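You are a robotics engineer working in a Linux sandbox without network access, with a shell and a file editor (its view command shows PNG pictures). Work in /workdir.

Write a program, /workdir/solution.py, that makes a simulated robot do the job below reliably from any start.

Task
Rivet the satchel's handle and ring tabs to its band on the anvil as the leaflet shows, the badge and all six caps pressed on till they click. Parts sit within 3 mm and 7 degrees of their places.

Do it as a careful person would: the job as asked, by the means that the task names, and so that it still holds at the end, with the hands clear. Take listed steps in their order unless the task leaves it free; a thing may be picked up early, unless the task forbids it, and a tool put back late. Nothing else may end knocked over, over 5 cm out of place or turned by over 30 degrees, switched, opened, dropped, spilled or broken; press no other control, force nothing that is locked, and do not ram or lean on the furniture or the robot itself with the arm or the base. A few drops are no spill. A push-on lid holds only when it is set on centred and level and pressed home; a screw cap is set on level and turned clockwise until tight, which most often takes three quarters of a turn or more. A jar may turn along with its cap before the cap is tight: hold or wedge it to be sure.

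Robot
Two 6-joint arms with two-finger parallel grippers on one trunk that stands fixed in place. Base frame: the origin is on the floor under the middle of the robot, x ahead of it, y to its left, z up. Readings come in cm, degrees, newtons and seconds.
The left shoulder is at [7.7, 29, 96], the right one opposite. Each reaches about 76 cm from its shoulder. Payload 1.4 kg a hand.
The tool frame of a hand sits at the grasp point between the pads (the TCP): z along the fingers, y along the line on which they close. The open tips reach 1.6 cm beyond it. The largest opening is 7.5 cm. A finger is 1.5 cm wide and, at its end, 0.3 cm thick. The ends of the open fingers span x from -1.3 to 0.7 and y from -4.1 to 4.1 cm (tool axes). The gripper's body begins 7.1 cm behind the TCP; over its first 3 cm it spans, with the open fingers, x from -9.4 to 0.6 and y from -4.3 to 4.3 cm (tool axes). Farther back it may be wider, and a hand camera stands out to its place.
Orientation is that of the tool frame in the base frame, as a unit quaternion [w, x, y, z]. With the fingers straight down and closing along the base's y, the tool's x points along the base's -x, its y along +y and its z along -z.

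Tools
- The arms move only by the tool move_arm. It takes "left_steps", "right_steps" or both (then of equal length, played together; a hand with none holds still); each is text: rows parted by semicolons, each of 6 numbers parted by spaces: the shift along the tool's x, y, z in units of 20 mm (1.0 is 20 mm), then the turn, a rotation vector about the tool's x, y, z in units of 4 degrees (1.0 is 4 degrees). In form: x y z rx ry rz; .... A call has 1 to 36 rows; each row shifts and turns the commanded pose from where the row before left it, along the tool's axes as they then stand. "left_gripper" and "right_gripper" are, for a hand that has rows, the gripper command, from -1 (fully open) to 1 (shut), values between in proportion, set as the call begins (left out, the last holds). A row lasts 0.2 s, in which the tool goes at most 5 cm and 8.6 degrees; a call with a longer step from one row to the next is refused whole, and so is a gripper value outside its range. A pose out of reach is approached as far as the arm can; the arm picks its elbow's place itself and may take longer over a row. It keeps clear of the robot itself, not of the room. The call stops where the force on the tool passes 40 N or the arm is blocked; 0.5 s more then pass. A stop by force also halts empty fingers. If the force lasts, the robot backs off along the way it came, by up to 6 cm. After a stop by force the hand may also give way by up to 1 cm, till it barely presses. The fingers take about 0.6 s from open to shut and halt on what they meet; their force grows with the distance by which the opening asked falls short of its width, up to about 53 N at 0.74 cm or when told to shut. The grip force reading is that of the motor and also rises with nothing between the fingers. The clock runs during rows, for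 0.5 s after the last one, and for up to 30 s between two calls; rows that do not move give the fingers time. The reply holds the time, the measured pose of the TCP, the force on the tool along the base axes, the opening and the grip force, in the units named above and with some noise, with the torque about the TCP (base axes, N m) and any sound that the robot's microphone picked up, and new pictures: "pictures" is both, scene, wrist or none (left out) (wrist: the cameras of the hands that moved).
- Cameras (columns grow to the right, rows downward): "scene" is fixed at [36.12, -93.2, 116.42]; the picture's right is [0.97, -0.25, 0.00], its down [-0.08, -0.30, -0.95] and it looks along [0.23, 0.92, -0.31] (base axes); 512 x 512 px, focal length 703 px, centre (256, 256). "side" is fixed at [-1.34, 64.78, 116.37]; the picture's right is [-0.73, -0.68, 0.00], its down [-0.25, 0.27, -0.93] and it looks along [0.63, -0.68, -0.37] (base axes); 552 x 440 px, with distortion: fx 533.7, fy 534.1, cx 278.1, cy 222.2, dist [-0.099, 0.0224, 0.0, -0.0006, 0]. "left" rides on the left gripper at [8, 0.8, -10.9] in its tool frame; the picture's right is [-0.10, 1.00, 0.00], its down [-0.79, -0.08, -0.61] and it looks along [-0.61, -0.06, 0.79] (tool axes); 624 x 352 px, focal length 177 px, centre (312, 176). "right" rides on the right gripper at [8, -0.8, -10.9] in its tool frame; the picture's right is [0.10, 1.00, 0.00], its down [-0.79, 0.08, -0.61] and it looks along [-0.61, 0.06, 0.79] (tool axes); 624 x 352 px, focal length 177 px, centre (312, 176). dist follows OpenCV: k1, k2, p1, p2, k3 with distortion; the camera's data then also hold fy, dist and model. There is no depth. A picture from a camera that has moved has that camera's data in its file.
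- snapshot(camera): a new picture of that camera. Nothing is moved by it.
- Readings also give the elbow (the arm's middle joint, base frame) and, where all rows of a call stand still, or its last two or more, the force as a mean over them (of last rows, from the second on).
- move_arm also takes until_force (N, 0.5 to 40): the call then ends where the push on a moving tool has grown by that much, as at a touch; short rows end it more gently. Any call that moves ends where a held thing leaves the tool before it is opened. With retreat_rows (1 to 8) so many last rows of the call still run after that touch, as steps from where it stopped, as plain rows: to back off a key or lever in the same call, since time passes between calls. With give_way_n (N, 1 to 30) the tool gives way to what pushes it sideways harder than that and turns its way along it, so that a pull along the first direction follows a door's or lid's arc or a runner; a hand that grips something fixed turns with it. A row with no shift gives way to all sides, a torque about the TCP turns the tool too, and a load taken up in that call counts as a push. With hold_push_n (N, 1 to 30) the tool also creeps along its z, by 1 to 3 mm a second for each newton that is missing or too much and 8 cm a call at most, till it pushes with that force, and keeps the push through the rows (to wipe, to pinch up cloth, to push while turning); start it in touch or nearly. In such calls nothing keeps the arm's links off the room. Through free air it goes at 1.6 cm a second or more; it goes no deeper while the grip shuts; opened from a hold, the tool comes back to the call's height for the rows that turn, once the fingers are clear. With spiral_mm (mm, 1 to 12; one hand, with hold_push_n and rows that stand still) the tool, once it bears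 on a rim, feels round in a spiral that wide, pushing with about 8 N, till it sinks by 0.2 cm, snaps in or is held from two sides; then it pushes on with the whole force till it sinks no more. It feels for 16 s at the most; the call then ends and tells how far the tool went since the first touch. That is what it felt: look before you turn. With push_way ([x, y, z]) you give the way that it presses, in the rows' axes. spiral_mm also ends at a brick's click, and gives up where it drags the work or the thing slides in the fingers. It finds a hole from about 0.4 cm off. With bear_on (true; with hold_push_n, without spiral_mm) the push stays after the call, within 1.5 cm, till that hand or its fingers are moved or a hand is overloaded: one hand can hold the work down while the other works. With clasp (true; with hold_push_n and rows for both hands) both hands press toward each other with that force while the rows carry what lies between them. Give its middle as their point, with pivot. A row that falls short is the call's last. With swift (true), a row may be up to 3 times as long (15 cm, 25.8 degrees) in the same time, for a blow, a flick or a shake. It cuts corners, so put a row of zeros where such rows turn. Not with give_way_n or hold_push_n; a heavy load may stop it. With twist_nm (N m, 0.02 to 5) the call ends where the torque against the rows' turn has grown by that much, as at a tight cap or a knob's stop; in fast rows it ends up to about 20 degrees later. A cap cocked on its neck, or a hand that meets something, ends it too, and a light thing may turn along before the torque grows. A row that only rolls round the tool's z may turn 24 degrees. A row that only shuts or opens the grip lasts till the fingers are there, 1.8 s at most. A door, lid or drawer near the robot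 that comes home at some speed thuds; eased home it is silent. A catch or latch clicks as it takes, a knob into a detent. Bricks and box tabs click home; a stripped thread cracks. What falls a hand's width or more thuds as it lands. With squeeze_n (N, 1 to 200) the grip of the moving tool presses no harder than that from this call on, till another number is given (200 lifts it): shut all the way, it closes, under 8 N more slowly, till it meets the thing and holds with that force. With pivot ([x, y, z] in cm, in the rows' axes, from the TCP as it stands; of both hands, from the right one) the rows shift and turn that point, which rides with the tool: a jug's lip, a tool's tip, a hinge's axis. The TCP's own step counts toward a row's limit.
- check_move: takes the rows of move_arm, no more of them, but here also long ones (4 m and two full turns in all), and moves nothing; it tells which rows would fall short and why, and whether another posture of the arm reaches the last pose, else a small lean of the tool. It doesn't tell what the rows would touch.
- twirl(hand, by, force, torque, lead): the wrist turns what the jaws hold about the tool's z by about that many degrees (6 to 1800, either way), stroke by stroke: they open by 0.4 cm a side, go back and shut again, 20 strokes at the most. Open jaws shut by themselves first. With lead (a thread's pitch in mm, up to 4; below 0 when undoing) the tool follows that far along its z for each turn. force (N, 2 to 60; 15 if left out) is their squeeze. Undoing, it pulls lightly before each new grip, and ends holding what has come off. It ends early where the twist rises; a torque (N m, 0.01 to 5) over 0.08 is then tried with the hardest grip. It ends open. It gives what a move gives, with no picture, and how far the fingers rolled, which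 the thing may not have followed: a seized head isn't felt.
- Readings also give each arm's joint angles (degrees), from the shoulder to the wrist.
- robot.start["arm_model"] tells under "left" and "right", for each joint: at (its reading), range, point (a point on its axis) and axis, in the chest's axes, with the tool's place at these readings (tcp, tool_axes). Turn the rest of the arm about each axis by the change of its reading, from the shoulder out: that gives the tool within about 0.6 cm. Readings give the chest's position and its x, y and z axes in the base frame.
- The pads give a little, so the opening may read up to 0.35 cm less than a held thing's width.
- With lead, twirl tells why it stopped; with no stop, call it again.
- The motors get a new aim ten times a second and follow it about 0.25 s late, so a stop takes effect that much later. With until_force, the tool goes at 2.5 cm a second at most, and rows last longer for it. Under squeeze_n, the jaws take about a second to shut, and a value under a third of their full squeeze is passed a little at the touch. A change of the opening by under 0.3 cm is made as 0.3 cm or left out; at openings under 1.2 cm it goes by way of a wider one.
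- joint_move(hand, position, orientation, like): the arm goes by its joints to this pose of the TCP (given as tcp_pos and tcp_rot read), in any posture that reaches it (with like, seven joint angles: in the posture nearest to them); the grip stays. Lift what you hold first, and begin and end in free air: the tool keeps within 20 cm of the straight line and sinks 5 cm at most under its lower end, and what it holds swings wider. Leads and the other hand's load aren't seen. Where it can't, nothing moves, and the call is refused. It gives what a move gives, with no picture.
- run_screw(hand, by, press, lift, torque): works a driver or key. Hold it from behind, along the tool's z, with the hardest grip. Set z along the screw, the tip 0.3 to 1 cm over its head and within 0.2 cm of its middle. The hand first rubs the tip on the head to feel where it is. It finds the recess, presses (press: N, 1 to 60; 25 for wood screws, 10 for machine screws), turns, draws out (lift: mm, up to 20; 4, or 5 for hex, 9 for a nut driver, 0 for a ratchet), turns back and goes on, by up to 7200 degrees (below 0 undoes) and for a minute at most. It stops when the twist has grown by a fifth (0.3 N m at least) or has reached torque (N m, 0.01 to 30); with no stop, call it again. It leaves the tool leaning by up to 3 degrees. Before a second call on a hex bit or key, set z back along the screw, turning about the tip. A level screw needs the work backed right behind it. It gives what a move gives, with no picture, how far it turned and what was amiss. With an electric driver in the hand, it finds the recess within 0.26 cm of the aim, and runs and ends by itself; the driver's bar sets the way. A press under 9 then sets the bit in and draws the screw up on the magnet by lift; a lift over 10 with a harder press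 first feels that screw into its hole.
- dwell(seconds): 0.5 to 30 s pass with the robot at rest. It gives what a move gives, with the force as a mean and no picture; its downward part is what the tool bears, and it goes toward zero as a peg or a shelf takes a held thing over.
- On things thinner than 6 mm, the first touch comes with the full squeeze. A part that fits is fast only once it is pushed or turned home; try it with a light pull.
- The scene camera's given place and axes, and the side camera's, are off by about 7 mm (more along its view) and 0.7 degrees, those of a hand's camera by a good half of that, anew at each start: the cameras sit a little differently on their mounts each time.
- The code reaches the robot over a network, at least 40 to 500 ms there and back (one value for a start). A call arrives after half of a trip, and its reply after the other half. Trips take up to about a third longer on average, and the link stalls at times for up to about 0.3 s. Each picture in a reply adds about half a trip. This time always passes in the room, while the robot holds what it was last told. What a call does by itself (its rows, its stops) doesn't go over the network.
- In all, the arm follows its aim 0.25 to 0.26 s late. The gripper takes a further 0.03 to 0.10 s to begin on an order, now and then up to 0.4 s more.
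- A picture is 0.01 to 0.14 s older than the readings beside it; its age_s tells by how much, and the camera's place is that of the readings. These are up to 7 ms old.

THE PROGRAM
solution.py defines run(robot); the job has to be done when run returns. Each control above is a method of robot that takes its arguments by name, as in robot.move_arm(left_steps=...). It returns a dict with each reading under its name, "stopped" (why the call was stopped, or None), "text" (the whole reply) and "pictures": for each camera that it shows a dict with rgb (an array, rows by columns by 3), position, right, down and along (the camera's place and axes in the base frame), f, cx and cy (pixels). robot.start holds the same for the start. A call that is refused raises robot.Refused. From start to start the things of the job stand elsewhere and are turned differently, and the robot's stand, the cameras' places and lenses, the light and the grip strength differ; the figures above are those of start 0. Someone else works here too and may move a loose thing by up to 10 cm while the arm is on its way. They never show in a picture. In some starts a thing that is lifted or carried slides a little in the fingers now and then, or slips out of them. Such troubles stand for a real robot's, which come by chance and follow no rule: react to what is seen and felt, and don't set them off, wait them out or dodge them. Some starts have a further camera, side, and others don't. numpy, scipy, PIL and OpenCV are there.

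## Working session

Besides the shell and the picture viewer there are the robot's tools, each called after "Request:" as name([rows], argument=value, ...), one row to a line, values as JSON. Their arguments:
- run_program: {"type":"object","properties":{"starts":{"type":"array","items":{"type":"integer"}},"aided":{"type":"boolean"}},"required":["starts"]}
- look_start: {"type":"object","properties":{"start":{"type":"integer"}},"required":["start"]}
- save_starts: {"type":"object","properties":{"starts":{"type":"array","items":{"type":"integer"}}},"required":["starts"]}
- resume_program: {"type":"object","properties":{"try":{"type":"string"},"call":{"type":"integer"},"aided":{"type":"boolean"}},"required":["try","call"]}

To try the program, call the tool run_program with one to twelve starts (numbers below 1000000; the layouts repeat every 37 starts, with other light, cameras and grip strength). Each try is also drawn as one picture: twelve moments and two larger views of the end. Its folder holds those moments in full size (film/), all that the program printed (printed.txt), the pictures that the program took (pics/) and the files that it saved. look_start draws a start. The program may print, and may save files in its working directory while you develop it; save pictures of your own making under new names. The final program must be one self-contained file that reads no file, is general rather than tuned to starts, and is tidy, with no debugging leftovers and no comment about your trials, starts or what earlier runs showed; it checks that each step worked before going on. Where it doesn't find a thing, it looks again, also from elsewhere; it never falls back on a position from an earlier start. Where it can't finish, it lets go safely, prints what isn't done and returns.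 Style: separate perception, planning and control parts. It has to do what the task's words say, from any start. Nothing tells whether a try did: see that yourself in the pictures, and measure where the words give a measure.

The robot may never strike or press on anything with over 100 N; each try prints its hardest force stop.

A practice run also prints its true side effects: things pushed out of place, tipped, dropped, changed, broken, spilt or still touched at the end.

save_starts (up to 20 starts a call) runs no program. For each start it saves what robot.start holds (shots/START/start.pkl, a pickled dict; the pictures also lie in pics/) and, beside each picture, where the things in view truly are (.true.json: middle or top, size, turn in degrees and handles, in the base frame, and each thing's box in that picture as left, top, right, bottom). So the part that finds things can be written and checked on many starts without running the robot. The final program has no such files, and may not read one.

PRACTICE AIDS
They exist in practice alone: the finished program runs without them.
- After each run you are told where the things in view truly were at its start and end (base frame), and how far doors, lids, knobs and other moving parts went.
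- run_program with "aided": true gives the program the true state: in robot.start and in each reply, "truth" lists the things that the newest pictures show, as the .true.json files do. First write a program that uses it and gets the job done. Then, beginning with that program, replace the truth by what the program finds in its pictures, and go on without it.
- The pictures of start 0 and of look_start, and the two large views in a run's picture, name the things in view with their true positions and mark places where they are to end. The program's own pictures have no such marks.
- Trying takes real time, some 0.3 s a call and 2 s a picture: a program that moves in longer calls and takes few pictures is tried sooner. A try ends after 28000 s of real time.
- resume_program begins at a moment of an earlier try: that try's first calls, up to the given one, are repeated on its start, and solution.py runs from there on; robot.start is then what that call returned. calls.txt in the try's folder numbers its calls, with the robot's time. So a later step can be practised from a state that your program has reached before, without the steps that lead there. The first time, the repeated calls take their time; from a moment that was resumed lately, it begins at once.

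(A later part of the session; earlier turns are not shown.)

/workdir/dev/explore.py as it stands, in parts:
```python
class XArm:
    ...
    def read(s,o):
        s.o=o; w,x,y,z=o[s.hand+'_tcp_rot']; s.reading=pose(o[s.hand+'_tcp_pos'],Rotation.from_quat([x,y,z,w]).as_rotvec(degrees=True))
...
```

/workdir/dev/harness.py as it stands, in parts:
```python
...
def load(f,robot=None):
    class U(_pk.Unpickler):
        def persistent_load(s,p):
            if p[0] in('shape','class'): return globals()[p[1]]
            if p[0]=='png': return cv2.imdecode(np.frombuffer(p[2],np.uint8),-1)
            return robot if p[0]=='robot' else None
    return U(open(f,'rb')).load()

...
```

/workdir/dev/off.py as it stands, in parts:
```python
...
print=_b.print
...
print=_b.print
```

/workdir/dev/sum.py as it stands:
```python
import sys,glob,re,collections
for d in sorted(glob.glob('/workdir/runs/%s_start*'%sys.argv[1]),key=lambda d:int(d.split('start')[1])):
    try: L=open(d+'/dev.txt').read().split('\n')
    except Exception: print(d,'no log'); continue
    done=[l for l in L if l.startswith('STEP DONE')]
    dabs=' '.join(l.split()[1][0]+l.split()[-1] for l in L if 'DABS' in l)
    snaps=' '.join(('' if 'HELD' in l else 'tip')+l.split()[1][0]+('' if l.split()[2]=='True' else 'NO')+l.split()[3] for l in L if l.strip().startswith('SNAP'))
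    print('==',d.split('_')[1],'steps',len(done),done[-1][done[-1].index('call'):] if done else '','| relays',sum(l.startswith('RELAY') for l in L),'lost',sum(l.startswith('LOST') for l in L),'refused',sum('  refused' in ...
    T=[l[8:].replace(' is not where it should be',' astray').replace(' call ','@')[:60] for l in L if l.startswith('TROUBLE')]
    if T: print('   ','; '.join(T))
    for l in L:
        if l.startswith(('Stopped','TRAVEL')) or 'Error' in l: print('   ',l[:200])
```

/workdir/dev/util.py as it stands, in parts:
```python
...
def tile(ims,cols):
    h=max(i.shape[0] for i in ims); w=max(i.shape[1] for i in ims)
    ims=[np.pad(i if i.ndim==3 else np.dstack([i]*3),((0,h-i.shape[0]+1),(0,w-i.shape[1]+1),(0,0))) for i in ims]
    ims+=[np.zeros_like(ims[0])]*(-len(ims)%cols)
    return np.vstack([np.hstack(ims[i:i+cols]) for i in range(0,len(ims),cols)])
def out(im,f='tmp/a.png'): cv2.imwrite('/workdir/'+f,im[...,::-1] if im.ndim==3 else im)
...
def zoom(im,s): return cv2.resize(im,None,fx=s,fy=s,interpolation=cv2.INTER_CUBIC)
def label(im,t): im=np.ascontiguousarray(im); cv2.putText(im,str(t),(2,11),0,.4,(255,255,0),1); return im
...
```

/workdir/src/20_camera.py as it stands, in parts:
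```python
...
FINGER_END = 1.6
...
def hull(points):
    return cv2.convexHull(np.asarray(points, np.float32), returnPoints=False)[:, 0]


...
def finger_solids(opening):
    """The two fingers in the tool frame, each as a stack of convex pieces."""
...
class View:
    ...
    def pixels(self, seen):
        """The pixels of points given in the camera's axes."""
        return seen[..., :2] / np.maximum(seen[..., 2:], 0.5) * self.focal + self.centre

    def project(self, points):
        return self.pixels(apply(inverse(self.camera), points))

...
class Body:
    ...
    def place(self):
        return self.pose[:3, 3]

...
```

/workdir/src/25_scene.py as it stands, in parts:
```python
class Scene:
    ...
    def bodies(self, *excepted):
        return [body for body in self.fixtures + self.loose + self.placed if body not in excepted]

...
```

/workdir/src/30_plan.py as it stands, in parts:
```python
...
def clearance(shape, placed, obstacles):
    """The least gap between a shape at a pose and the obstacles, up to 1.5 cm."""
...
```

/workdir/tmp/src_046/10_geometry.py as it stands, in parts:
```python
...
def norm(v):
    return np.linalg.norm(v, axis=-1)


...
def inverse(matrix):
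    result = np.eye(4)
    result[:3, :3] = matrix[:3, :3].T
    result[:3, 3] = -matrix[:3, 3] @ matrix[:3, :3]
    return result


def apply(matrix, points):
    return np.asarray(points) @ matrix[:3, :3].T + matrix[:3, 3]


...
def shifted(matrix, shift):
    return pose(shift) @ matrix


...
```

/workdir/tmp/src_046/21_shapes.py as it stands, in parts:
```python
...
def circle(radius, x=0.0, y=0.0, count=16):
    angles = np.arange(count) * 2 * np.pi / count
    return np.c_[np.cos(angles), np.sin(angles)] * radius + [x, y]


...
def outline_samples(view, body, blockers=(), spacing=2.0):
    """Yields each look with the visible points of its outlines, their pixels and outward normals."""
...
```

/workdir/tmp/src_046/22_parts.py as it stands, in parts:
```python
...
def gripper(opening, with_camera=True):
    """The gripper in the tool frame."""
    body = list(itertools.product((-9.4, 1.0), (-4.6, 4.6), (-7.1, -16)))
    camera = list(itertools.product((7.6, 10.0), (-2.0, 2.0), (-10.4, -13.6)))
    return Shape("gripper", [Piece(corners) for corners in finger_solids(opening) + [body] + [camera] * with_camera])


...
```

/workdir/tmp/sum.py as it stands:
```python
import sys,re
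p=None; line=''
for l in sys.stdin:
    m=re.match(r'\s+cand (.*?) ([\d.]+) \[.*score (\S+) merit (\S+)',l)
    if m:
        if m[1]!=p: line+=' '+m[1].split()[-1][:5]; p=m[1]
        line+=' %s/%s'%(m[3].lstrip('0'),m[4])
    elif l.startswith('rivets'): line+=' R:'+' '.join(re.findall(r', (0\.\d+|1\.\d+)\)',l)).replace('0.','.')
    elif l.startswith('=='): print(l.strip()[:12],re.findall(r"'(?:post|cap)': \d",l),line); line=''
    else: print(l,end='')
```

Request:
run_program(starts=[81,86,99,82], aided=true)

```text
start 81: the program ran to its end; ended at 2128 s after 765 calls; force stops 0; side effects: none; picture: runs/047_start81/film.png
truly, at the start (base frame, cm): stiffening strip middle [44.3, 39.3, 76.1], turned 12.0 degrees; leather band middle [45.7, 32.8, 76.2], turned 12.0 degrees; rivet post middle [37.2, 10.5, 74.8], turned 62.0 degrees; rivet post middle [37.4, -11.5, 74.8], turned 33.0 degrees; leather handle middle [63.5, 0.3, 76.7], turned 94.0 degrees; ring tab middle [58.0, 16.5, 75.5], turned 52.0 degrees; ring tab middle [35.8, 23.4, 75.5], turned -38.0 degrees; rivet cap middle [34.9, -0.3, 74.5], turned -149.0 degrees; rivet cap middle [41.2, 0.0, 74.5], turned 137.0 degrees; rivet cap middle [44.9, 16.5, 74.5], turned -36.0 degrees; oval badge middle [46.7, 5.9, 75.6], turned -111.0 degrees; badge rest middle [46.7, 5.9, 74.7], turned -111.0 degrees; rivet block middle [48.5, -15.9, 74.6], turned -91.0 degrees; strap rest middle [45.1, 35.9, 75.0], turned -78.0 degrees
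truly, at the end (base frame, cm): stiffening strip middle [52.4, 9.0, 76.7], turned 90.0 degrees; leather band middle [52.5, 8.9, 76.9], turned 90.0 degrees; rivet post middle [52.5, 21.1, 77.2], turned 157.0 degrees; leather handle middle [52.5, 8.9, 79.7], turned 90.0 degrees; ring tab middle [52.5, 21.6, 78.6], turned 89.0 degrees; ring tab middle [52.4, -3.8, 78.6], turned -86.0 degrees; rivet cap middle [52.5, -0.6, 78.0], turned 15.0 degrees; rivet cap middle [52.5, -3.2, 78.0], turned 78.0 degrees; rivet cap middle [52.4, 16.5, 78.0], turned 61.0 degrees; rivet cap middle [52.4, 18.6, 78.0], turned -163.0 degrees; rivet cap middle [52.5, 21.1, 78.0], turned -51.0 degrees; rivet cap middle [52.5, 1.5, 78.0], turned -44.0 degrees; oval badge middle [52.5, 8.9, 77.2], turned -90.0 degrees; thumb nut middle [43.5, 51.0, 75.1], turned -90.0 degrees; strap rest middle [45.1, 35.9, 75.0], turned -78.0 degrees; thumb nut middle [43.5, 57.0, 75.1], turned -90.0 degrees

start 86: the program ran to its end; ended at 2468 s after 677 calls; force stops 0; side effects: none; picture: runs/047_start86/film.png
truly, at the start (base frame, cm): stiffening strip middle [49.3, 39.1, 76.1], turned -13.0 degrees; leather band middle [47.8, 32.5, 76.2], turned -13.0 degrees; rivet post middle [63.8, 1.9, 74.8], turned 60.0 degrees; rivet post middle [34.0, -0.6, 74.8], turned 38.0 degrees; rivet post middle [45.8, -2.8, 75.6], turned 20.0 degrees; rivet post middle [35.6, -6.3, 74.8], turned -28.0 degrees; rivet post middle [33.7, -21.6, 74.8], turned -119.0 degrees; rivet post middle [41.0, -0.6, 74.8], turned -16.0 degrees; leather handle middle [54.2, 12.5, 76.7], turned -97.0 degrees; ring tab middle [37.0, 13.4, 75.5], turned -92.0 degrees; ring tab middle [30.5, -15.1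, 75.5], turned 151.0 degrees; rivet cap middle [40.3, 9.0, 74.5], turned 8.0 degrees; rivet cap middle [35.5, 2.9, 74.5], turned 50.0 degrees; rivet cap middle [55.6, -9.7, 74.5], turned 22.0 degrees; rivet cap middle [45.5, 3.1, 75.3], turned -31.0 degrees; rivet cap middle [40.5, -22.9, 74.5], turned 124.0 degrees
truly, at the end (base frame, cm): stiffening strip middle [49.3, 39.1, 76.1], turned -13.0 degrees; leather band middle [47.8, 32.5, 76.2], turned -13.0 degrees; rivet post middle [63.8, 1.9, 74.8], turned 60.0 degrees; rivet post middle [34.0, -0.6, 74.8], turned 38.0 degrees; rivet post middle [45.8, -2.8, 75.6], turned 20.0 degrees; rivet post middle [35.6, -6.3, 74.8], turned -28.0 degrees; rivet post middle [33.7, -21.6, 74.8], turned -119.0 degrees; rivet post middle [41.0, -0.6, 74.8], turned -16.0 degrees; leather handle middle [54.2, 12.5, 76.7], turned -97.0 degrees; ring tab middle [37.0, 13.4, 75.5], turned -92.0 degrees; ring tab middle [30.5, -15.1, 75.5], turned 151.0 degrees; rivet cap middle [40.3, 9.0, 74.5], turned 8.0 degrees; rivet cap middle [35.5, 2.9, 74.5], turned 50.0 degrees; rivet cap middle [55.6, -9.7, 74.5], turned 22.0 degrees; rivet cap middle [45.5, 3.1, 75.3], turned -31.0 degrees; rivet cap middle [39.7, -4.5, 74.5], turned 10.0 degrees

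start 99: the program ran to its end; ended at 3091 s after 1101 calls; force stops 0; side effects: none; picture: runs/047_start99/film.png
truly, at the start (base frame, cm): stiffening strip middle [71.3, 25.0, 76.1], turned -44.0 degrees; leather band middle [66.7, 20.1, 76.2], turned -44.0 degrees; rivet post middle [51.2, 2.5, 74.8], turned -7.0 degrees; rivet post middle [64.8, -1.8, 74.8], turned 147.0 degrees; rivet post middle [71.3, -9.2, 74.8], turned 166.0 degrees; leather handle middle [43.5, 7.1, 76.7], turned 39.0 degrees; ring tab middle [55.7, 8.7, 75.5], turned -147.0 degrees; ring tab middle [64.2, -8.9, 75.5], turned -98.0 degrees; rivet cap middle [54.0, -19.7, 74.5], turned -156.0 degrees; rivet cap middle [33.0, -3.7, 74.5], turned 102.0 degrees; rivet cap middle [50.4, -31.9, 74.5], turned 71.0 degrees; rivet cap middle [41.0, -6.8, 74.5], turned 109.0 degrees; rivet cap middle [57.3, -27.0, 74.5], turned -143.0 degrees; rivet cap middle [61.4, -13.4, 74.5], turned 14.0 degrees; oval badge middle [48.4, -1.7, 75.6], turned -141.0 degrees; comb shelf middle [24.4, -64.0, 75.4], turned -132.0 degrees
truly, at the end (base frame, cm): stiffening strip middle [36.4, -16.3, 75.3], turned -120.0 degrees; leather band middle [66.7, 20.1, 76.2], turned -44.0 degrees; rivet post middle [66.2, 6.1, 77.2], turned 33.0 degrees; rivet post middle [49.2, -10.5, 77.0], turned -145.0 degrees; rivet post middle [50.9, -9.3, 77.3], turned 172.0 degrees; rivet post middle [64.5, 4.3, 77.2], turned -101.0 degrees; leather handle middle [46.5, 8.9, 76.7], turned 46.0 degrees; ring tab middle [37.0, -4.3, 75.5], turned -44.0 degrees; ring tab middle [41.9, -1.4, 75.5], turned -119.0 degrees; rivet cap middle [54.0, -19.7, 74.5], turned -156.0 degrees; rivet cap middle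 [33.0, -3.7, 74.5], turned 102.0 degrees; rivet cap middle [50.4, -31.9, 74.5], turned 71.0 degrees; rivet cap middle [41.0, -6.8, 74.5], turned 109.0 degrees; rivet cap middle [57.3, -27.0, 74.5], turned -143.0 degrees; rivet cap middle [45.0, 1.8, 74.5], turned 14.0 degrees; oval badge middle [48.4, -1.7, 75.6], turned -141.0 degrees

start 82: the program ran to its end; ended at 3935 s after 1101 calls; force stops 0; side effects: none; picture: runs/047_start82/film.png
truly, at the start (base frame, cm): stiffening strip middle [41.2, 42.5, 76.1], turned 18.0 degrees; leather band middle [43.2, 36.2, 76.2], turned 18.0 degrees; rivet post middle [25.9, 22.7, 74.8], turned -76.0 degrees; rivet post middle [25.0, 18.3, 74.8], turned 177.0 degrees; rivet post middle [40.4, 3.0, 75.6], turned 4.0 degrees; rivet post middle [29.0, 2.8, 74.8], turned 132.0 degrees; rivet post middle [32.8, -17.8, 74.8], turned 112.0 degrees; rivet post middle [41.0, -1.5, 74.8], turned -51.0 degrees; leather handle middle [53.3, -1.9, 76.7], turned -74.0 degrees; ring tab middle [31.8, 18.2, 75.5], turned -43.0 degrees; ring tab middle [31.7, 26.0, 75.5], turned 101.0 degrees; rivet cap middle [53.5, -15.4, 74.5], turned -5.0 degrees; rivet cap middle [45.3, 20.4, 75.3], turned -103.0 degrees; rivet cap middle [47.2, 5.7, 74.5], turned 103.0 degrees; rivet cap middle [54.4, 13.3, 74.5], turned 153.0 degrees; rivet cap middle [26.1, 9.0, 74.5], turned -162.0 degrees
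truly, at the end (base frame, cm): stiffening strip middle [37.6, 14.2, 74.2], turned -89.0 degrees; leather band middle [36.4, 13.6, 75.2], turned -78.0 degrees; rivet post middle [37.6, 23.8, 74.8], turned -101.0 degrees; rivet post middle [42.1, 5.9, 76.9], turned -59.0 degrees; rivet post middle [37.5, 26.3, 74.8], turned -135.0 degrees; rivet post middle [42.2, 1.3, 76.9], turned 122.0 degrees; leather handle middle [53.3, -1.9, 76.7], turned -74.0 degrees; ring tab middle [42.2, 25.9, 78.5], turned 85.0 degrees; ring tab middle [41.8, 27.0, 78.1], turned 84.0 degrees; rivet cap middle [53.5, -15.4, 74.5], turned -5.0 degrees; rivet cap middle [33.2, 14.5, 74.5], turned -141.0 degrees; rivet cap middle [26.9, -1.7, 74.5], turned 39.0 degrees; rivet cap middle [54.4, 13.3, 74.5], turned 153.0 degrees; rivet cap middle [26.1, 9.0, 74.5], turned -162.0 degrees; rivet cap middle [30.2, -8.7, 75.7], turned -153.0 degrees; oval badge middle [36.4, 13.6, 74.8], turned -79.0 degrees
```

```bash
cd /workdir && python3 dev/sum.py 047 && grep -E "STOCK|EXAMINED|ANVIL|TROUBLE|RELAY|PLAN|Stopped" runs/047_start86/dev.txt | cut -c1-330 | head -60
```

```text
== start81 steps 15 call 763 real 2095 | relays 3 lost 0 refused 0 | dabs p1 p2 p5 p1 p25 p7 p2 s1 b1 b2 r1 r1 h2 c1 c1 c1 c5 c1 c1 | snaps tipb20 c33 c20 c25 c29 c25 c20
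    there is no room for the fingers at the post@233; there is no room for the fingers at the post@247; a ring tab astray@561
== start82 steps 4 call 608 real 1574 | relays 6 lost 0 refused 0 | dabs p4 p4 p2 p2 p4 p2 s7 b2 b1 r1 r1 r1 | snaps tipb20
    a ring tab astray@660; a ring tab astray@792; a ring tab astray@884; a ring tab astray@970; a ring tab astray@1077
        if s.n==LIMIT: raise RuntimeError('call limit')
    RuntimeError: call limit
== start86 steps 0  | relays 9 lost 0 refused 0 | dabs  | snaps 
    a cap astray@156; a cap astray@205; a cap astray@227; a cap astray@249; a cap astray@356; a cap astray@462; a cap astray@576
    Stopped: a cap is not where it should be.
== start99 steps 3 call 388 real 986 | relays 20 lost 0 refused 0 | dabs p5 p2 p5 p3 p2 p4 s5 p3 p10 p3 p2 p3 p1 | snaps 
    the strip does not go over the posts@351; a post astray@434; a post astray@541; a post astray@660; no post can be taken up@916; no post can be taken up@1043
        if s.n==LIMIT: raise RuntimeError('call limit')
    RuntimeError: call limit
EXAMINED cap [35.  3. 74.] t0 0.96 -> cap [35.   3.1 74. ] t0 1.00 3 T [35.5, 2.9, 74.5] y50 t0 call 65
EXAMINED cap [45.   3.2 74.8] t0 0.95 -> cap [44.9  3.2 74.8] t0 0.78 3 T [45.5, 3.1, 75.3] y-31 t0 call 71
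EXAMINED cap [55.2 -9.7 74. ] t0 0.92 -> cap [55.2 -9.8 73.9] t0 1.00 3 T [55.6, -9.7, 74.5] y22 t0 call 77
EXAMINED cap [29.1 -8.7 74.1] t0 0.90 -> cap [29.  -8.7 74.1] t0 0.99 3 T [35.5, 2.9, 74.5] y50 t0 call 83
EXAMINED cap [39.8  9.1 74. ] t0 0.89 -> cap [39.8  9.1 74. ] t0 0.99 3 T [40.3, 9.0, 74.5] y8 t0 call 90
ANVIL [47.    9.09 74.  ] 90.1 call 90 cpu 62 mem ['182496', '168120']
STOCK band(47.3,32.7,76.0) strip(48.7,39.3,76.0) handle(53.7,12.7,74.0) badge(29.6,7.8,75.4) ring tab(30.4,-15.4,74.0) ring tab(36.5,14.1,74.0) post(40.4,-0.5,74.0) post(35.0,-6.4,74.0) post(33.4,-0.6,74.0) post(40.0,-23.1,74.0) post(33.1,-21.8,74.0) post(45.2,-2.7,74.8) cap(35.0,3.0,74.0) cap(45.0,3.2,74.8) cap(55.2,-9.7,73.9) 
EXAMINED post [40.4 -0.5 74. ] t0 0.94 -> post [40.5 -0.5 74. ] t0 0.95 3 T [41.0, -0.6, 74.8] y-16 t0 call 104
EXAMINED post [35.  -6.4 74. ] t0 0.93 -> post [35.  -6.3 74.1] t0 0.95 3 T [35.6, -6.3, 74.8] y-28 t0 call 111
EXAMINED post [33.4 -0.6 74. ] t0 0.93 -> post [33.3 -0.5 74. ] t0 0.96 3 T [34.0, -0.6, 74.8] y38 t0 call 118
EXAMINED post [ 40.  -23.1  74. ] t0 0.93 -> cap [ 40.2 -22.8  74.4] t90 0.79 4 T [40.5, -22.9, 74.5] y124 t0 call 127
EXAMINED post [ 33.1 -21.8  74. ] t0 0.91 -> post [ 33.1 -21.7  74. ] t0 0.97 3 T [33.7, -21.6, 74.8] y-119 t0 call 135
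EXAMINED post [45.2 -2.7 74.8] t0 0.88 -> post [45.2 -2.7 74.8] t0 0.73 3 T [45.8, -2.8, 75.6] y20 t0 call 142
EXAMINED post [63.3  1.9 74. ] t0 0.48 -> post [63.5  2.1 73.9] t0 0.85 3 T [63.8, 1.9, 74.8] y60 t0 call 149
ANVIL [47.    9.09 74.  ] 90.1 call 149 cpu 78 mem ['185912', '175024']
STOCK band(47.3,32.7,76.0) strip(48.7,39.3,76.0) handle(53.7,12.7,74.0) badge(29.6,7.8,75.4) ring tab(30.4,-15.4,74.0) ring tab(36.5,14.1,74.0) cap(35.0,3.0,74.0) cap(45.0,3.2,74.8) cap(55.2,-9.7,73.9) cap(29.1,-8.7,74.1) cap(39.8,9.1,74.0) post(40.5,-0.5,74.0) post(35.0,-6.3,74.1) post(33.3,-0.5,74.0) cap(40.2,-22.8,74.4 t90) p
RELAY cap [45.   3.2 74.8]->[31.  -4.9 74. ] left cost 3.5 tilt 45->45 az -0->-105 at [0.2 0.  0.6] tilt 0 -> 0
TROUBLE a cap is not where it should be call 156
EXAMINED cap [45.3  3.3 75.2] t90 0.73 -> cap [44.9  3.2 74.7] t0 0.78 3 T [45.5, 3.1, 75.3] y-31 t0 call 172
ANVIL [47.    9.09 74.  ] 90.1 call 172 cpu 89 mem ['185912', '178876']
STOCK band(47.3,32.7,76.0) strip(48.7,39.3,76.0) handle(53.7,12.7,74.0) badge(29.6,7.8,75.4) ring tab(30.4,-15.4,74.0) ring tab(36.5,14.1,74.0) cap(35.0,3.0,74.0) cap(55.2,-9.7,73.9) cap(29.1,-8.7,74.1) cap(39.8,9.1,74.0) post(40.5,-0.5,74.0) post(35.0,-6.3,74.1) post(33.3,-0.5,74.0) cap(40.2,-22.8,74.4 t90) post(33.1,-21.7,74.0
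RELAY cap [ 40.2 -22.8  74.4]->[39.  -4.9 74.6] right cost 7.3 tilt 33->33 az -80->147 at [0.  0.  0.4] tilt 90 -> 90
EXAMINED cap [39.  -4.9 74.6] t90 9.00 -> cap [39.1 -4.5 74. ] t0 0.99 3 T [39.7, -4.5, 74.5] y10 t0 call 198
RELAY cap [44.9  3.2 74.7]->[41.  27.1 74. ] left cost 3.1 tilt 40->40 az 0->-75 at [0.3 0.  0.6] tilt 0 -> 0
TROUBLE a cap is not where it should be call 205
EXAMINED cap [44.7  2.8 75.3] t90 0.71 -> cap [45.   3.1 74.7] t0 0.78 3 T [45.5, 3.1, 75.3] y-31 t0 call 221
ANVIL [47.    9.09 74.  ] 90.1 call 221 cpu 107 mem ['185912', '178648']
STOCK band(47.3,32.7,76.0) strip(48.7,39.3,76.0) handle(53.7,12.7,74.0) badge(29.6,7.8,75.4) ring tab(30.4,-15.4,74.0) ring tab(36.5,14.1,74.0) cap(35.0,3.0,74.0) cap(55.2,-9.7,73.9) cap(29.1,-8.7,74.1) cap(39.8,9.1,74.0) post(40.5,-0.5,74.0) post(35.0,-6.3,74.1) post(33.3,-0.5,74.0) post(33.1,-21.7,74.0) post(45.2,-2.7,74.8) po
RELAY cap [45.   3.1 74.7]->[31.  -4.9 74. ] left cost 3.5 tilt 45->45 az 0->-105 at [0.2 0.  0.6] tilt 0 -> 0
TROUBLE a cap is not where it should be call 227
EXAMINED cap [44.7  2.8 75.3] t90 0.70 -> cap [44.9  3.2 74.7] t0 0.78 3 T [45.5, 3.1, 75.3] y-31 t0 call 243
ANVIL [47.    9.09 74.  ] 90.1 call 243 cpu 118 mem ['185912', '179320']
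STOCK band(47.3,32.7,76.0) strip(48.7,39.3,76.0) handle(53.7,12.7,74.0) badge(29.6,7.8,75.4) ring tab(30.4,-15.4,74.0) ring tab(36.5,14.1,74.0) cap(35.0,3.0,74.0) cap(55.2,-9.7,73.9) cap(29.1,-8.7,74.1) cap(39.8,9.1,74.0) post(40.5,-0.5,74.0) post(35.0,-6.3,74.1) post(33.3,-0.5,74.0) post(33.1,-21.7,74.0) post(45.2,-2.7,74.8) po
RELAY cap [44.9  3.2 74.7]->[41.  27.1 74. ] left cost 3.1 tilt 40->40 az -0->-75 at [0.3 0.  0.6] tilt 0 -> 0
TROUBLE a cap is not where it should be call 249
EXAMINED cap [44.7  2.8 75.3] t90 0.69 -> cap [45.   3.1 74.7] t0 0.66 4 T [45.5, 3.1, 75.3] y-31 t0 call 267
EXAMINED post [ 24.9 -21.4  74. ] t0 0.77 -> cap [ 25.  -21.8  74. ] t0 0.00 3 T [39.7, -4.5, 74.5] y10 t0 call 301
ANVIL [47.    9.09 74.  ] 90.1 call 350 cpu 151 mem ['195400', '177924']
STOCK band(47.3,32.7,76.0) strip(48.7,39.3,76.0) handle(53.7,12.7,74.0) badge(29.6,7.8,75.4) ring tab(30.4,-15.4,74.0) ring tab(36.5,14.1,74.0) cap(35.0,3.0,74.0) cap(55.2,-9.7,73.9) cap(29.1,-8.7,74.1) cap(39.8,9.1,74.0) post(40.5,-0.5,74.0) post(35.0,-6.3,74.1) post(33.3,-0.5,74.0) post(33.1,-21.7,74.0) post(45.2,-2.7,74.8) po
RELAY cap [45.   3.1 74.7]->[31.  -4.9 74. ] left cost 3.6 tilt 45->45 az -0->-105 at [0.2 0.  0.6] tilt 0 -> 0
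TROUBLE a cap is not where it should be call 356
EXAMINED cap [44.7  2.8 75.3] t90 0.69 -> cap [44.9  3.2 74.7] t0 0.67 4 T [45.5, 3.1, 75.3] y-31 t0 call 375
EXAMINED cap [38.9 15.5 74.6] t90 0.49 -> post [39.5 16.1 74. ] t0 0.00 3 T [41.0, -0.6, 74.8] y-16 t0 call 388
ANVIL [47.    9.09 74.  ] 90.1 call 456 cpu 190 mem ['195468', '177928']
STOCK band(47.3,32.7,76.0) strip(48.7,39.3,76.0) handle(53.7,12.7,74.0) badge(29.6,7.8,75.4) ring tab(30.4,-15.4,74.0) ring tab(36.5,14.1,74.0) cap(35.0,3.0,74.0) cap(55.2,-9.7,73.9) cap(29.1,-8.7,74.1) cap(39.8,9.1,74.0) post(40.5,-0.5,74.0) post(35.0,-6.3,74.1) post(33.3,-0.5,74.0) post(33.1,-21.7,74.0) post(45.2,-2.7,74.8) po
RELAY cap [44.9  3.2 74.7]->[41.  27.1 74. ] left cost 3.2 tilt 40->40 az 0->-75 at [0.3 0.  0.6] tilt 0 -> 0
TROUBLE a cap is not where it should be call 462
EXAMINED cap [45.3  3.3 75.2] t90 0.71 -> cap [44.9  3.2 74.7] t0 0.67 4 T [45.5, 3.1, 75.3] y-31 t0 call 480
EXAMINED post [ 25.1 -22.1  74. ] t0 0.56 -> post [ 25.3 -21.8  74. ] t0 0.00 3 T [33.7, -21.6, 74.8] y-119 t0 call 495
EXAMINED post [ 33.6 -24.3  74. ] t0 0.48 -> cap [ 34.4 -25.2  74. ] t0 0.02 3 T [39.7, -4.5, 74.5] y10 t0 call 529
ANVIL [47.    9.09 74.  ] 90.1 call 570 cpu 236 mem ['195988', '177416']
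STOCK band(47.3,32.7,76.0) strip(48.7,39.3,76.0) handle(53.7,12.6,74.0) badge(29.6,7.8,75.4) ring tab(30.4,-15.4,74.0) ring tab(36.5,14.1,74.0) cap(35.0,3.0,74.0) cap(55.2,-9.7,73.9) cap(29.1,-8.7,74.1) cap(39.8,9.1,74.0) post(40.5,-0.5,74.0) post(35.0,-6.3,74.1) post(33.3,-0.5,74.0) post(33.1,-21.7,74.0) post(45.2,-2.7,74.8) po
RELAY cap [44.9  3.2 74.7]->[41.  27.1 74. ] left cost 3.4 tilt 40->40 az -0->-75 at [0.3 0.  0.6] tilt 0 -> 0
TROUBLE a cap is not where it should be call 576
EXAMINED cap [45.3  3.3 75.2] t90 0.72 -> cap [44.9  3.2 74.7] t0 0.66 4 T [45.5, 3.1, 75.3] y-31 t0 call 594
ANVIL [47.    9.09 74.  ] 90.1 call 669 cpu 276 mem ['195988', '178440']
STOCK band(47.3,32.7,76.0) strip(48.7,39.3,76.0) handle(53.7,12.6,74.0) badge(29.6,7.8,75.4) ring tab(30.4,-15.4,74.0) ring tab(36.5,14.1,74.0) cap(35.0,3.0,74.0) cap(55.2,-9.7,73.9) cap(29.1,-8.7,74.1) cap(39.8,9.1,74.0) post(40.5,-0.5,74.0) post(35.0,-6.3,74.1) post(33.3,-0.5,74.0) post(33.1,-21.7,74.0) post(45.2,-2.7,74.8) po
RELAY cap [44.9  3.2 74.7]->[41.  27.1 74. ] left cost 3.3 tilt 40->40 az -0->-75 at [0.3 0.  0.6] tilt 0 -> 0
Stopped: a cap is not where it should be.
```

```bash
cd /workdir && grep -n -A9 "^RELAY cap \[45.   3.2" runs/047_start86/dev.txt | cut -c1-220 | head -14; grep -n -A9 "^RELAY cap \[44.9  3.2 74.7" runs/047_start86/dev.txt | cut -c1-220 | head -12;  cat tmp/z3.py; cat tmp/z2.py; ls runs/047_start86/v | sed -n 60,80p | tr '\n' ' '
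```

```text
28:RELAY cap [45.   3.2 74.8]->[31.  -4.9 74. ] left cost 3.5 tilt 45->45 az -0->-105 at [0.2 0.  0.6] tilt 0 -> 0
29-  gold 0.96 cap [45.   3.2 74.8] t0 0.96
30- seen [-0.    0.01  0.   -0.    0.   -0.  ] [0.96] T [45.5, 3.1, 75.3] y-31 t0
31-  belies 25 0.96
32- at grasp err [ 0.09  0.07  0.82  0.58 -0.56  0.06] [-5.59  2.16  7.95]
33-TROUBLE a cap is not where it should be call 156
34-rivets ['cap [45.3  3.3 75.2] t90 0.73']
35-EXAMINED cap [45.3  3.3 75.2] t90 0.73 -> cap [44.9  3.2 74.7] t0 0.78 3 T [45.5, 3.1, 75.3] y-31 t0 call 172
36-ANVIL [47.    9.09 74.  ] 90.1 call 172 cpu 89 mem ['185912', '178876']
37-STOCK band(47.3,32.7,76.0) strip(48.7,39.3,76.0) handle(53.7,12.7,74.0) badge(29.6,7.8,75.4) ring tab(30.4,-15.4,74.0) ring tab(36.5,14.1,74.0) cap(35.0,3.0,74.0) cap(55.2,-9.7,73.9) cap(29.1,-8.7,74.1) cap(39.8,9.1,7
49:RELAY cap [44.9  3.2 74.7]->[41.  27.1 74. ] left cost 3.1 tilt 40->40 az 0->-75 at [0.3 0.  0.6] tilt 0 -> 0
50-  gold 0.97 cap [45.   3.2 74.8] t0 0.97
51- seen [ 0.04 -0.02  0.03  0.    0.   -0.  ] [1.0] T [45.5, 3.1, 75.3] y-31 t0
52-  belies 25 1.00
53- at grasp err [ 0.21  0.22  0.9   0.34 -0.74  0.42] [-4.79  2.88  7.23]
54-TROUBLE a cap is not where it should be call 205
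55-rivets ['cap [44.7  2.8 75.3] t90 0.71']
56-EXAMINED cap [44.7  2.8 75.3] t90 0.71 -> cap [45.   3.1 74.7] t0 0.78 3 T [45.5, 3.1, 75.3] y-31 t0 call 221
57-ANVIL [47.    9.09 74.  ] 90.1 call 221 cpu 107 mem ['185912', '178648']
58-STOCK band(47.3,32.7,76.0) strip(48.7,39.3,76.0) handle(53.7,12.7,74.0) badge(29.6,7.8,75.4) ring tab(30.4,-15.4,74.0) ring tab(36.5,14.1,74.0) cap(35.0,3.0,74.0) cap(55.2,-9.7,73.9) cap(29.1,-8.7,74.1) cap(39.8,9.1,7
--
69:RELAY cap [44.9  3.2 74.7]->[41.  27.1 74. ] left cost 3.1 tilt 40->40 az -0->-75 at [0.3 0.  0.6] tilt 0 -> 0
exec(open('/workdir/dev/off.py').read())
ims=[]
for n in map(int,sys.argv[2:]):
    S=load('/workdir/runs/%s/v/%04d.pkl'%(sys.argv[1],n)); v=S['v']; sc=S['sc']; s=2
    im=zoom(v.raw,s).copy()
    for b in [S['held']] if S['held'] else []:
        for look,P,uv,nn in outline_samples(v,b,sc.bodies()):
            for p in uv: cv2.circle(im,tuple(((p+.5)*s-.5).round().astype(int)),0,(255,0,0),-1)
    ims.append(label(im[:,400:860],n))
out(tile(ims,3))
exec(open('/workdir/dev/off.py').read())
# zoom with overlay: RUN along half n...
ims=[]; al=float(sys.argv[2]); h=int(sys.argv[3])
for n in map(int,sys.argv[4:]):
    S=load('/workdir/runs/%s/v/%04d.pkl'%(sys.argv[1],n)); v=S['v']; sc=S['sc']
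    c=np.clip(v.project(sc.on_anvil(al,.8)[:3,3]),h,[624-h,352-h]).astype(int); s=max(1,480//(2*h))
    B=[b for b in sc.placed if b.shape in (BAND,BADGE)]+([S['held']] if S['held'] else [])
    im=zoom(v.raw,s).copy()
    for b in B:
        for p in b.shape.pieces:
            uv=v.project(apply(outer_frame(v,b),p.corners)); uv=uv[hull(uv)]
            cv2.polylines(im,[(((uv+.5)*s-.5)*16).astype(np.int32)],True,(255,255,255) if b.shape is BAND else (0,255,255),1,cv2.LINE_AA,4)
    ims.append(label(im[(c[1]-h)*s:(c[1]+h)*s,(c[0]-h)*s:(c[0]+h)*s],n))
out(tile(ims,3))
0162.pkl 0165.pkl 0167.pkl 0169.pkl 0172.pkl 0175.pkl 0177.pkl 0181.pkl 0184.pkl 0187.pkl 0193.pkl 0195.pkl 0198.pkl 0201.pkl 0203.pkl 0209.pkl 0211.pkl 0214.pkl 0216.pkl 0218.pkl 0221.pkl 
```

```bash
cd /workdir && cat > tmp/z4.py <<'EOF'
exec(open('/workdir/dev/off.py').read())
# zoom round a base-frame point with all outlines: RUN x y z half n...
ims=[]; p0=np.array(list(map(float,sys.argv[2:5]))); h=int(sys.argv[5])
for n in map(int,sys.argv[6:]):
    try: S=load('/workdir/runs/%s/v/%04d.pkl'%(sys.argv[1],n))
    except FileNotFoundError: continue
    v=S['v']; sc=S['sc']
    c=np.clip(v.project(p0),h,[624-h,352-h]).astype(int); s=max(1,480//(2*h))
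    im=zoom(v.raw,s).copy()
    for b in sc.bodies():
        if b.holder not in (None,v.eye): continue
        for look,P,uv,nn in outline_samples(v,b,sc.bodies()):
            for p in uv: cv2.circle(im,tuple(((p+.5)*s-.5).round().astype(int)),0 if s<5 else 1,(255,0,0),-1)
    ims.append(label(im[(c[1]-h)*s:(c[1]+h)*s,(c[0]-h)*s:(c[0]+h)*s],n))
out(tile(ims,3))
EOF
ls runs/047_start86/v | tr '\n' ' ' | cut -c1-700; python3 tmp/z4.py 047_start86 45 3.2 75.3 48 67 69 71 151 153 169; python3 - <<'EOF'
exec(open('/workdir/dev/off.py').read())
S=load('/workdir/runs/047_start86/v/0153.pkl'); sc=S['sc']; v=S['v']
b=[b for b in sc.loose if norm(b.place[:2]-[45,3.2])<.6][0]
print(apply(inverse(sc.anvil.pose),b.place), apply(inverse(sc.anvil.pose),apply(v.fingers,FINGER_END*Z)))
EOF
```

```text
0024.pkl 0027.pkl 0029.pkl 0031.pkl 0033.pkl 0035.pkl 0037.pkl 0040.pkl 0042.pkl 0044.pkl 0046.pkl 0049.pkl 0051.pkl 0053.pkl 0055.pkl 0058.pkl 0061.pkl 0063.pkl 0065.pkl 0067.pkl 0069.pkl 0071.pkl 0073.pkl 0075.pkl 0077.pkl 0079.pkl 0081.pkl 0083.pkl 0085.pkl 0087.pkl 0090.pkl 0092.pkl 0094.pkl 0097.pkl 0099.pkl 0101.pkl 0104.pkl 0106.pkl 0108.pkl 0111.pkl 0113.pkl 0115.pkl 0118.pkl 0120.pkl 0123.pkl 0125.pkl 0127.pkl 0130.pkl 0133.pkl 0135.pkl 0137.pkl 0139.pkl 0142.pkl 0144.pkl 0147.pkl 0149.pkl 0152.pkl 0154.pkl 0160.pkl 0162.pkl 0165.pkl 0167.pkl 0169.pkl 0172.pkl 0175.pkl 0177.pkl 0181.pkl 0184.pkl 0187.pkl 0193.pkl 0195.pkl 0198.pkl 0201.pkl 0203.pkl 0209.pkl 0211.pkl 0214.pkl 0216.pkTraceback (most recent call last):
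  File "<stdin>", line 2, in <module>
  File "<string>", line 40, in load
FileNotFoundError: [Errno 2] No such file or directory: '/workdir/runs/047_start86/v/0153.pkl'
```

View /workdir/tmp/a.png

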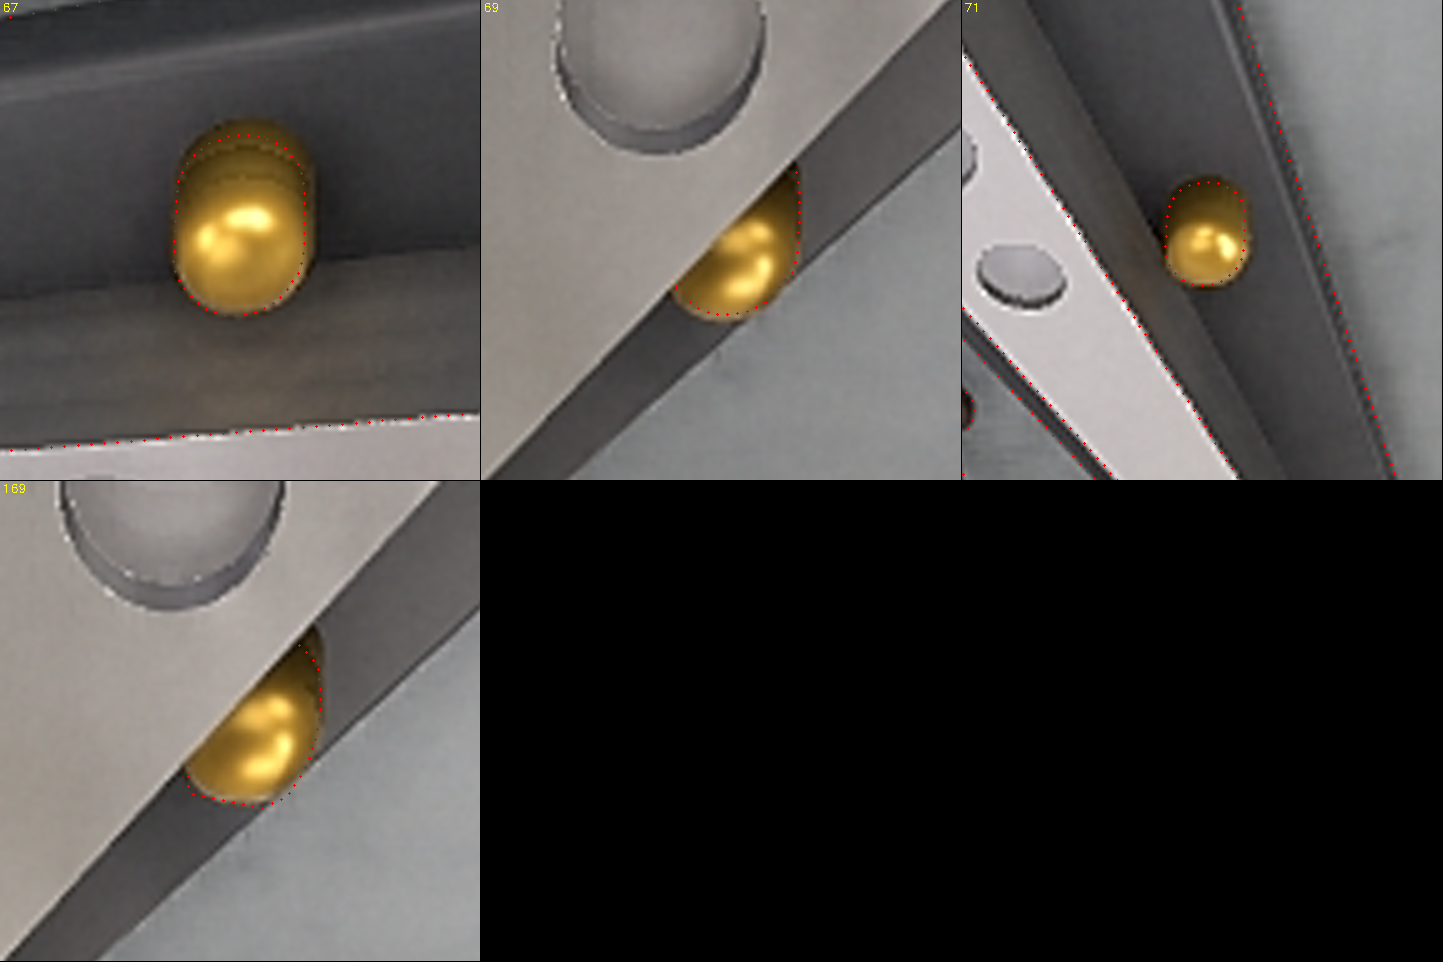

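```bash
cd /workdir && cat tmp/lg.py | head -20; python3 tmp/lg.py 047_start86 151 157 left; python3 - <<'EOF'
exec(open('/workdir/dev/off.py').read())
S=load('/workdir/runs/047_start86/v/0154.pkl'); sc=S['sc']; v=S['v']
b=[b for b in sc.loose if norm(b.place[:2]-[45,3.2])<.6][0]
A=inverse(sc.anvil.pose)
print(apply(A,b.place), apply(A,apply(v.fingers,FINGER_END*Z)), v.opening)
F=shifted(v.fingers,-0.4*Z)
for s in finger_solids(v.opening)[:4]: print(apply(A@F,s).round(2).tolist())
print(clearance(gripper(2.3),F,[sc.anvil]))
im=zoom(v.raw,2).copy()
for s in finger_solids(v.opening):
    uv=v.pixels(apply(v.eye.grip,s)); uv=uv[hull(uv)]
    cv2.polylines(im,[(((uv+.5)*2-.5)*16).astype(np.int32)],True,(0,255,255),1,cv2.LINE_AA,4)
out(im)
EOF
```

```text
import sys,re
d,lo,hi,hand=sys.argv[1],int(sys.argv[2]),int(sys.argv[3]),sys.argv[4]
T=open('/workdir/runs/%s/log.txt'%d).read().split('## ')[1:]
for t in T:
    n=int(t.split()[0])
    if lo<=n<=hi:
        L=t.split('\n'); g=lambda k:next((l.split(':',1)[1].strip() for l in L if l.startswith(k)),'')
        print(L[0][:90],'|',g('time_s'),g(hand+'_tcp_pos'),g(hand+'_ft_force'),g(hand+'_grip_width'),g(hand+'_grasp_force'),[l[:100] for l in L[1:] if l and not l.startswith(('left','right','chest','time','stops so'))])
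151 move_arm {}  | 576.0 [62.26, 2.85, 82.32] [-3.0, 2.3, -0.2] 5.0 0.1 []
152 move_arm {'left_gripper': 0.3866666666666667, 'pictures': 'wrist'}  | 580.6 [44.9, 3.05, 79.38] [0.0, -0.2, 0.2] 2.31 0.0 []
153 move_arm {}  | 582.7 [44.84, 2.91, 78.37] [-0.4, 0.2, 0.2] 2.31 0.0 []
154 move_arm {'pictures': 'wrist'}  | 584.2 [44.87, 2.89, 77.46] [-0.2, -0.8, 0.0] 2.31 0.1 []
155 move_arm {}  | 586.1 [44.88, 2.91, 77.08] [-2.3, 0.9, 4.4] 2.28 0.0 []
156 move_arm {}  | 587.6 [44.95, 2.98, 77.05] [-5.6, 2.2, 7.9] 2.28 0.0 []
157 move_arm {}  | 590.0 [44.66, 3.08, 78.4] [-0.5, -0.5, -1.7] 2.31 0.0 []
[-5.9   2.02  0.76] [-5.92  1.73  2.62] 2.31
[[-7.07, 1.36, 2.59], [-7.34, 1.36, 2.59], [-7.08, 2.22, 1.72], [-7.35, 2.22, 1.72], [-7.13, 1.65, 6.05], [-7.81, 1.65, 6.05], [-7.15, 4.1, 3.58], [-7.83, 4.09, 3.59]]
[[-4.76, 1.37, 2.58], [-4.49, 1.37, 2.58], [-4.77, 2.23, 1.72], [-4.5, 2.23, 1.72], [-4.68, 1.66, 6.04], [-4.0, 1.66, 6.04], [-4.7, 4.1, 3.58], [-4.02, 4.1, 3.58]]
[[-7.13, 1.65, 6.05], [-7.81, 1.65, 6.05], [-7.15, 4.1, 3.58], [-7.83, 4.09, 3.59], [-7.33, 1.73, 9.31], [-8.8, 1.73, 9.32], [-7.35, 5.77, 5.25], [-8.82, 5.77, 5.25]]
[[-4.68, 1.66, 6.04], [-4.0, 1.66, 6.04], [-4.7, 4.1, 3.58], [-4.02, 4.1, 3.58], [-4.48, 1.74, 9.31], [-3.01, 1.75, 9.3], [-4.5, 5.78, 5.24], [-3.03, 5.78, 5.24]]
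0.23545500749772996
```

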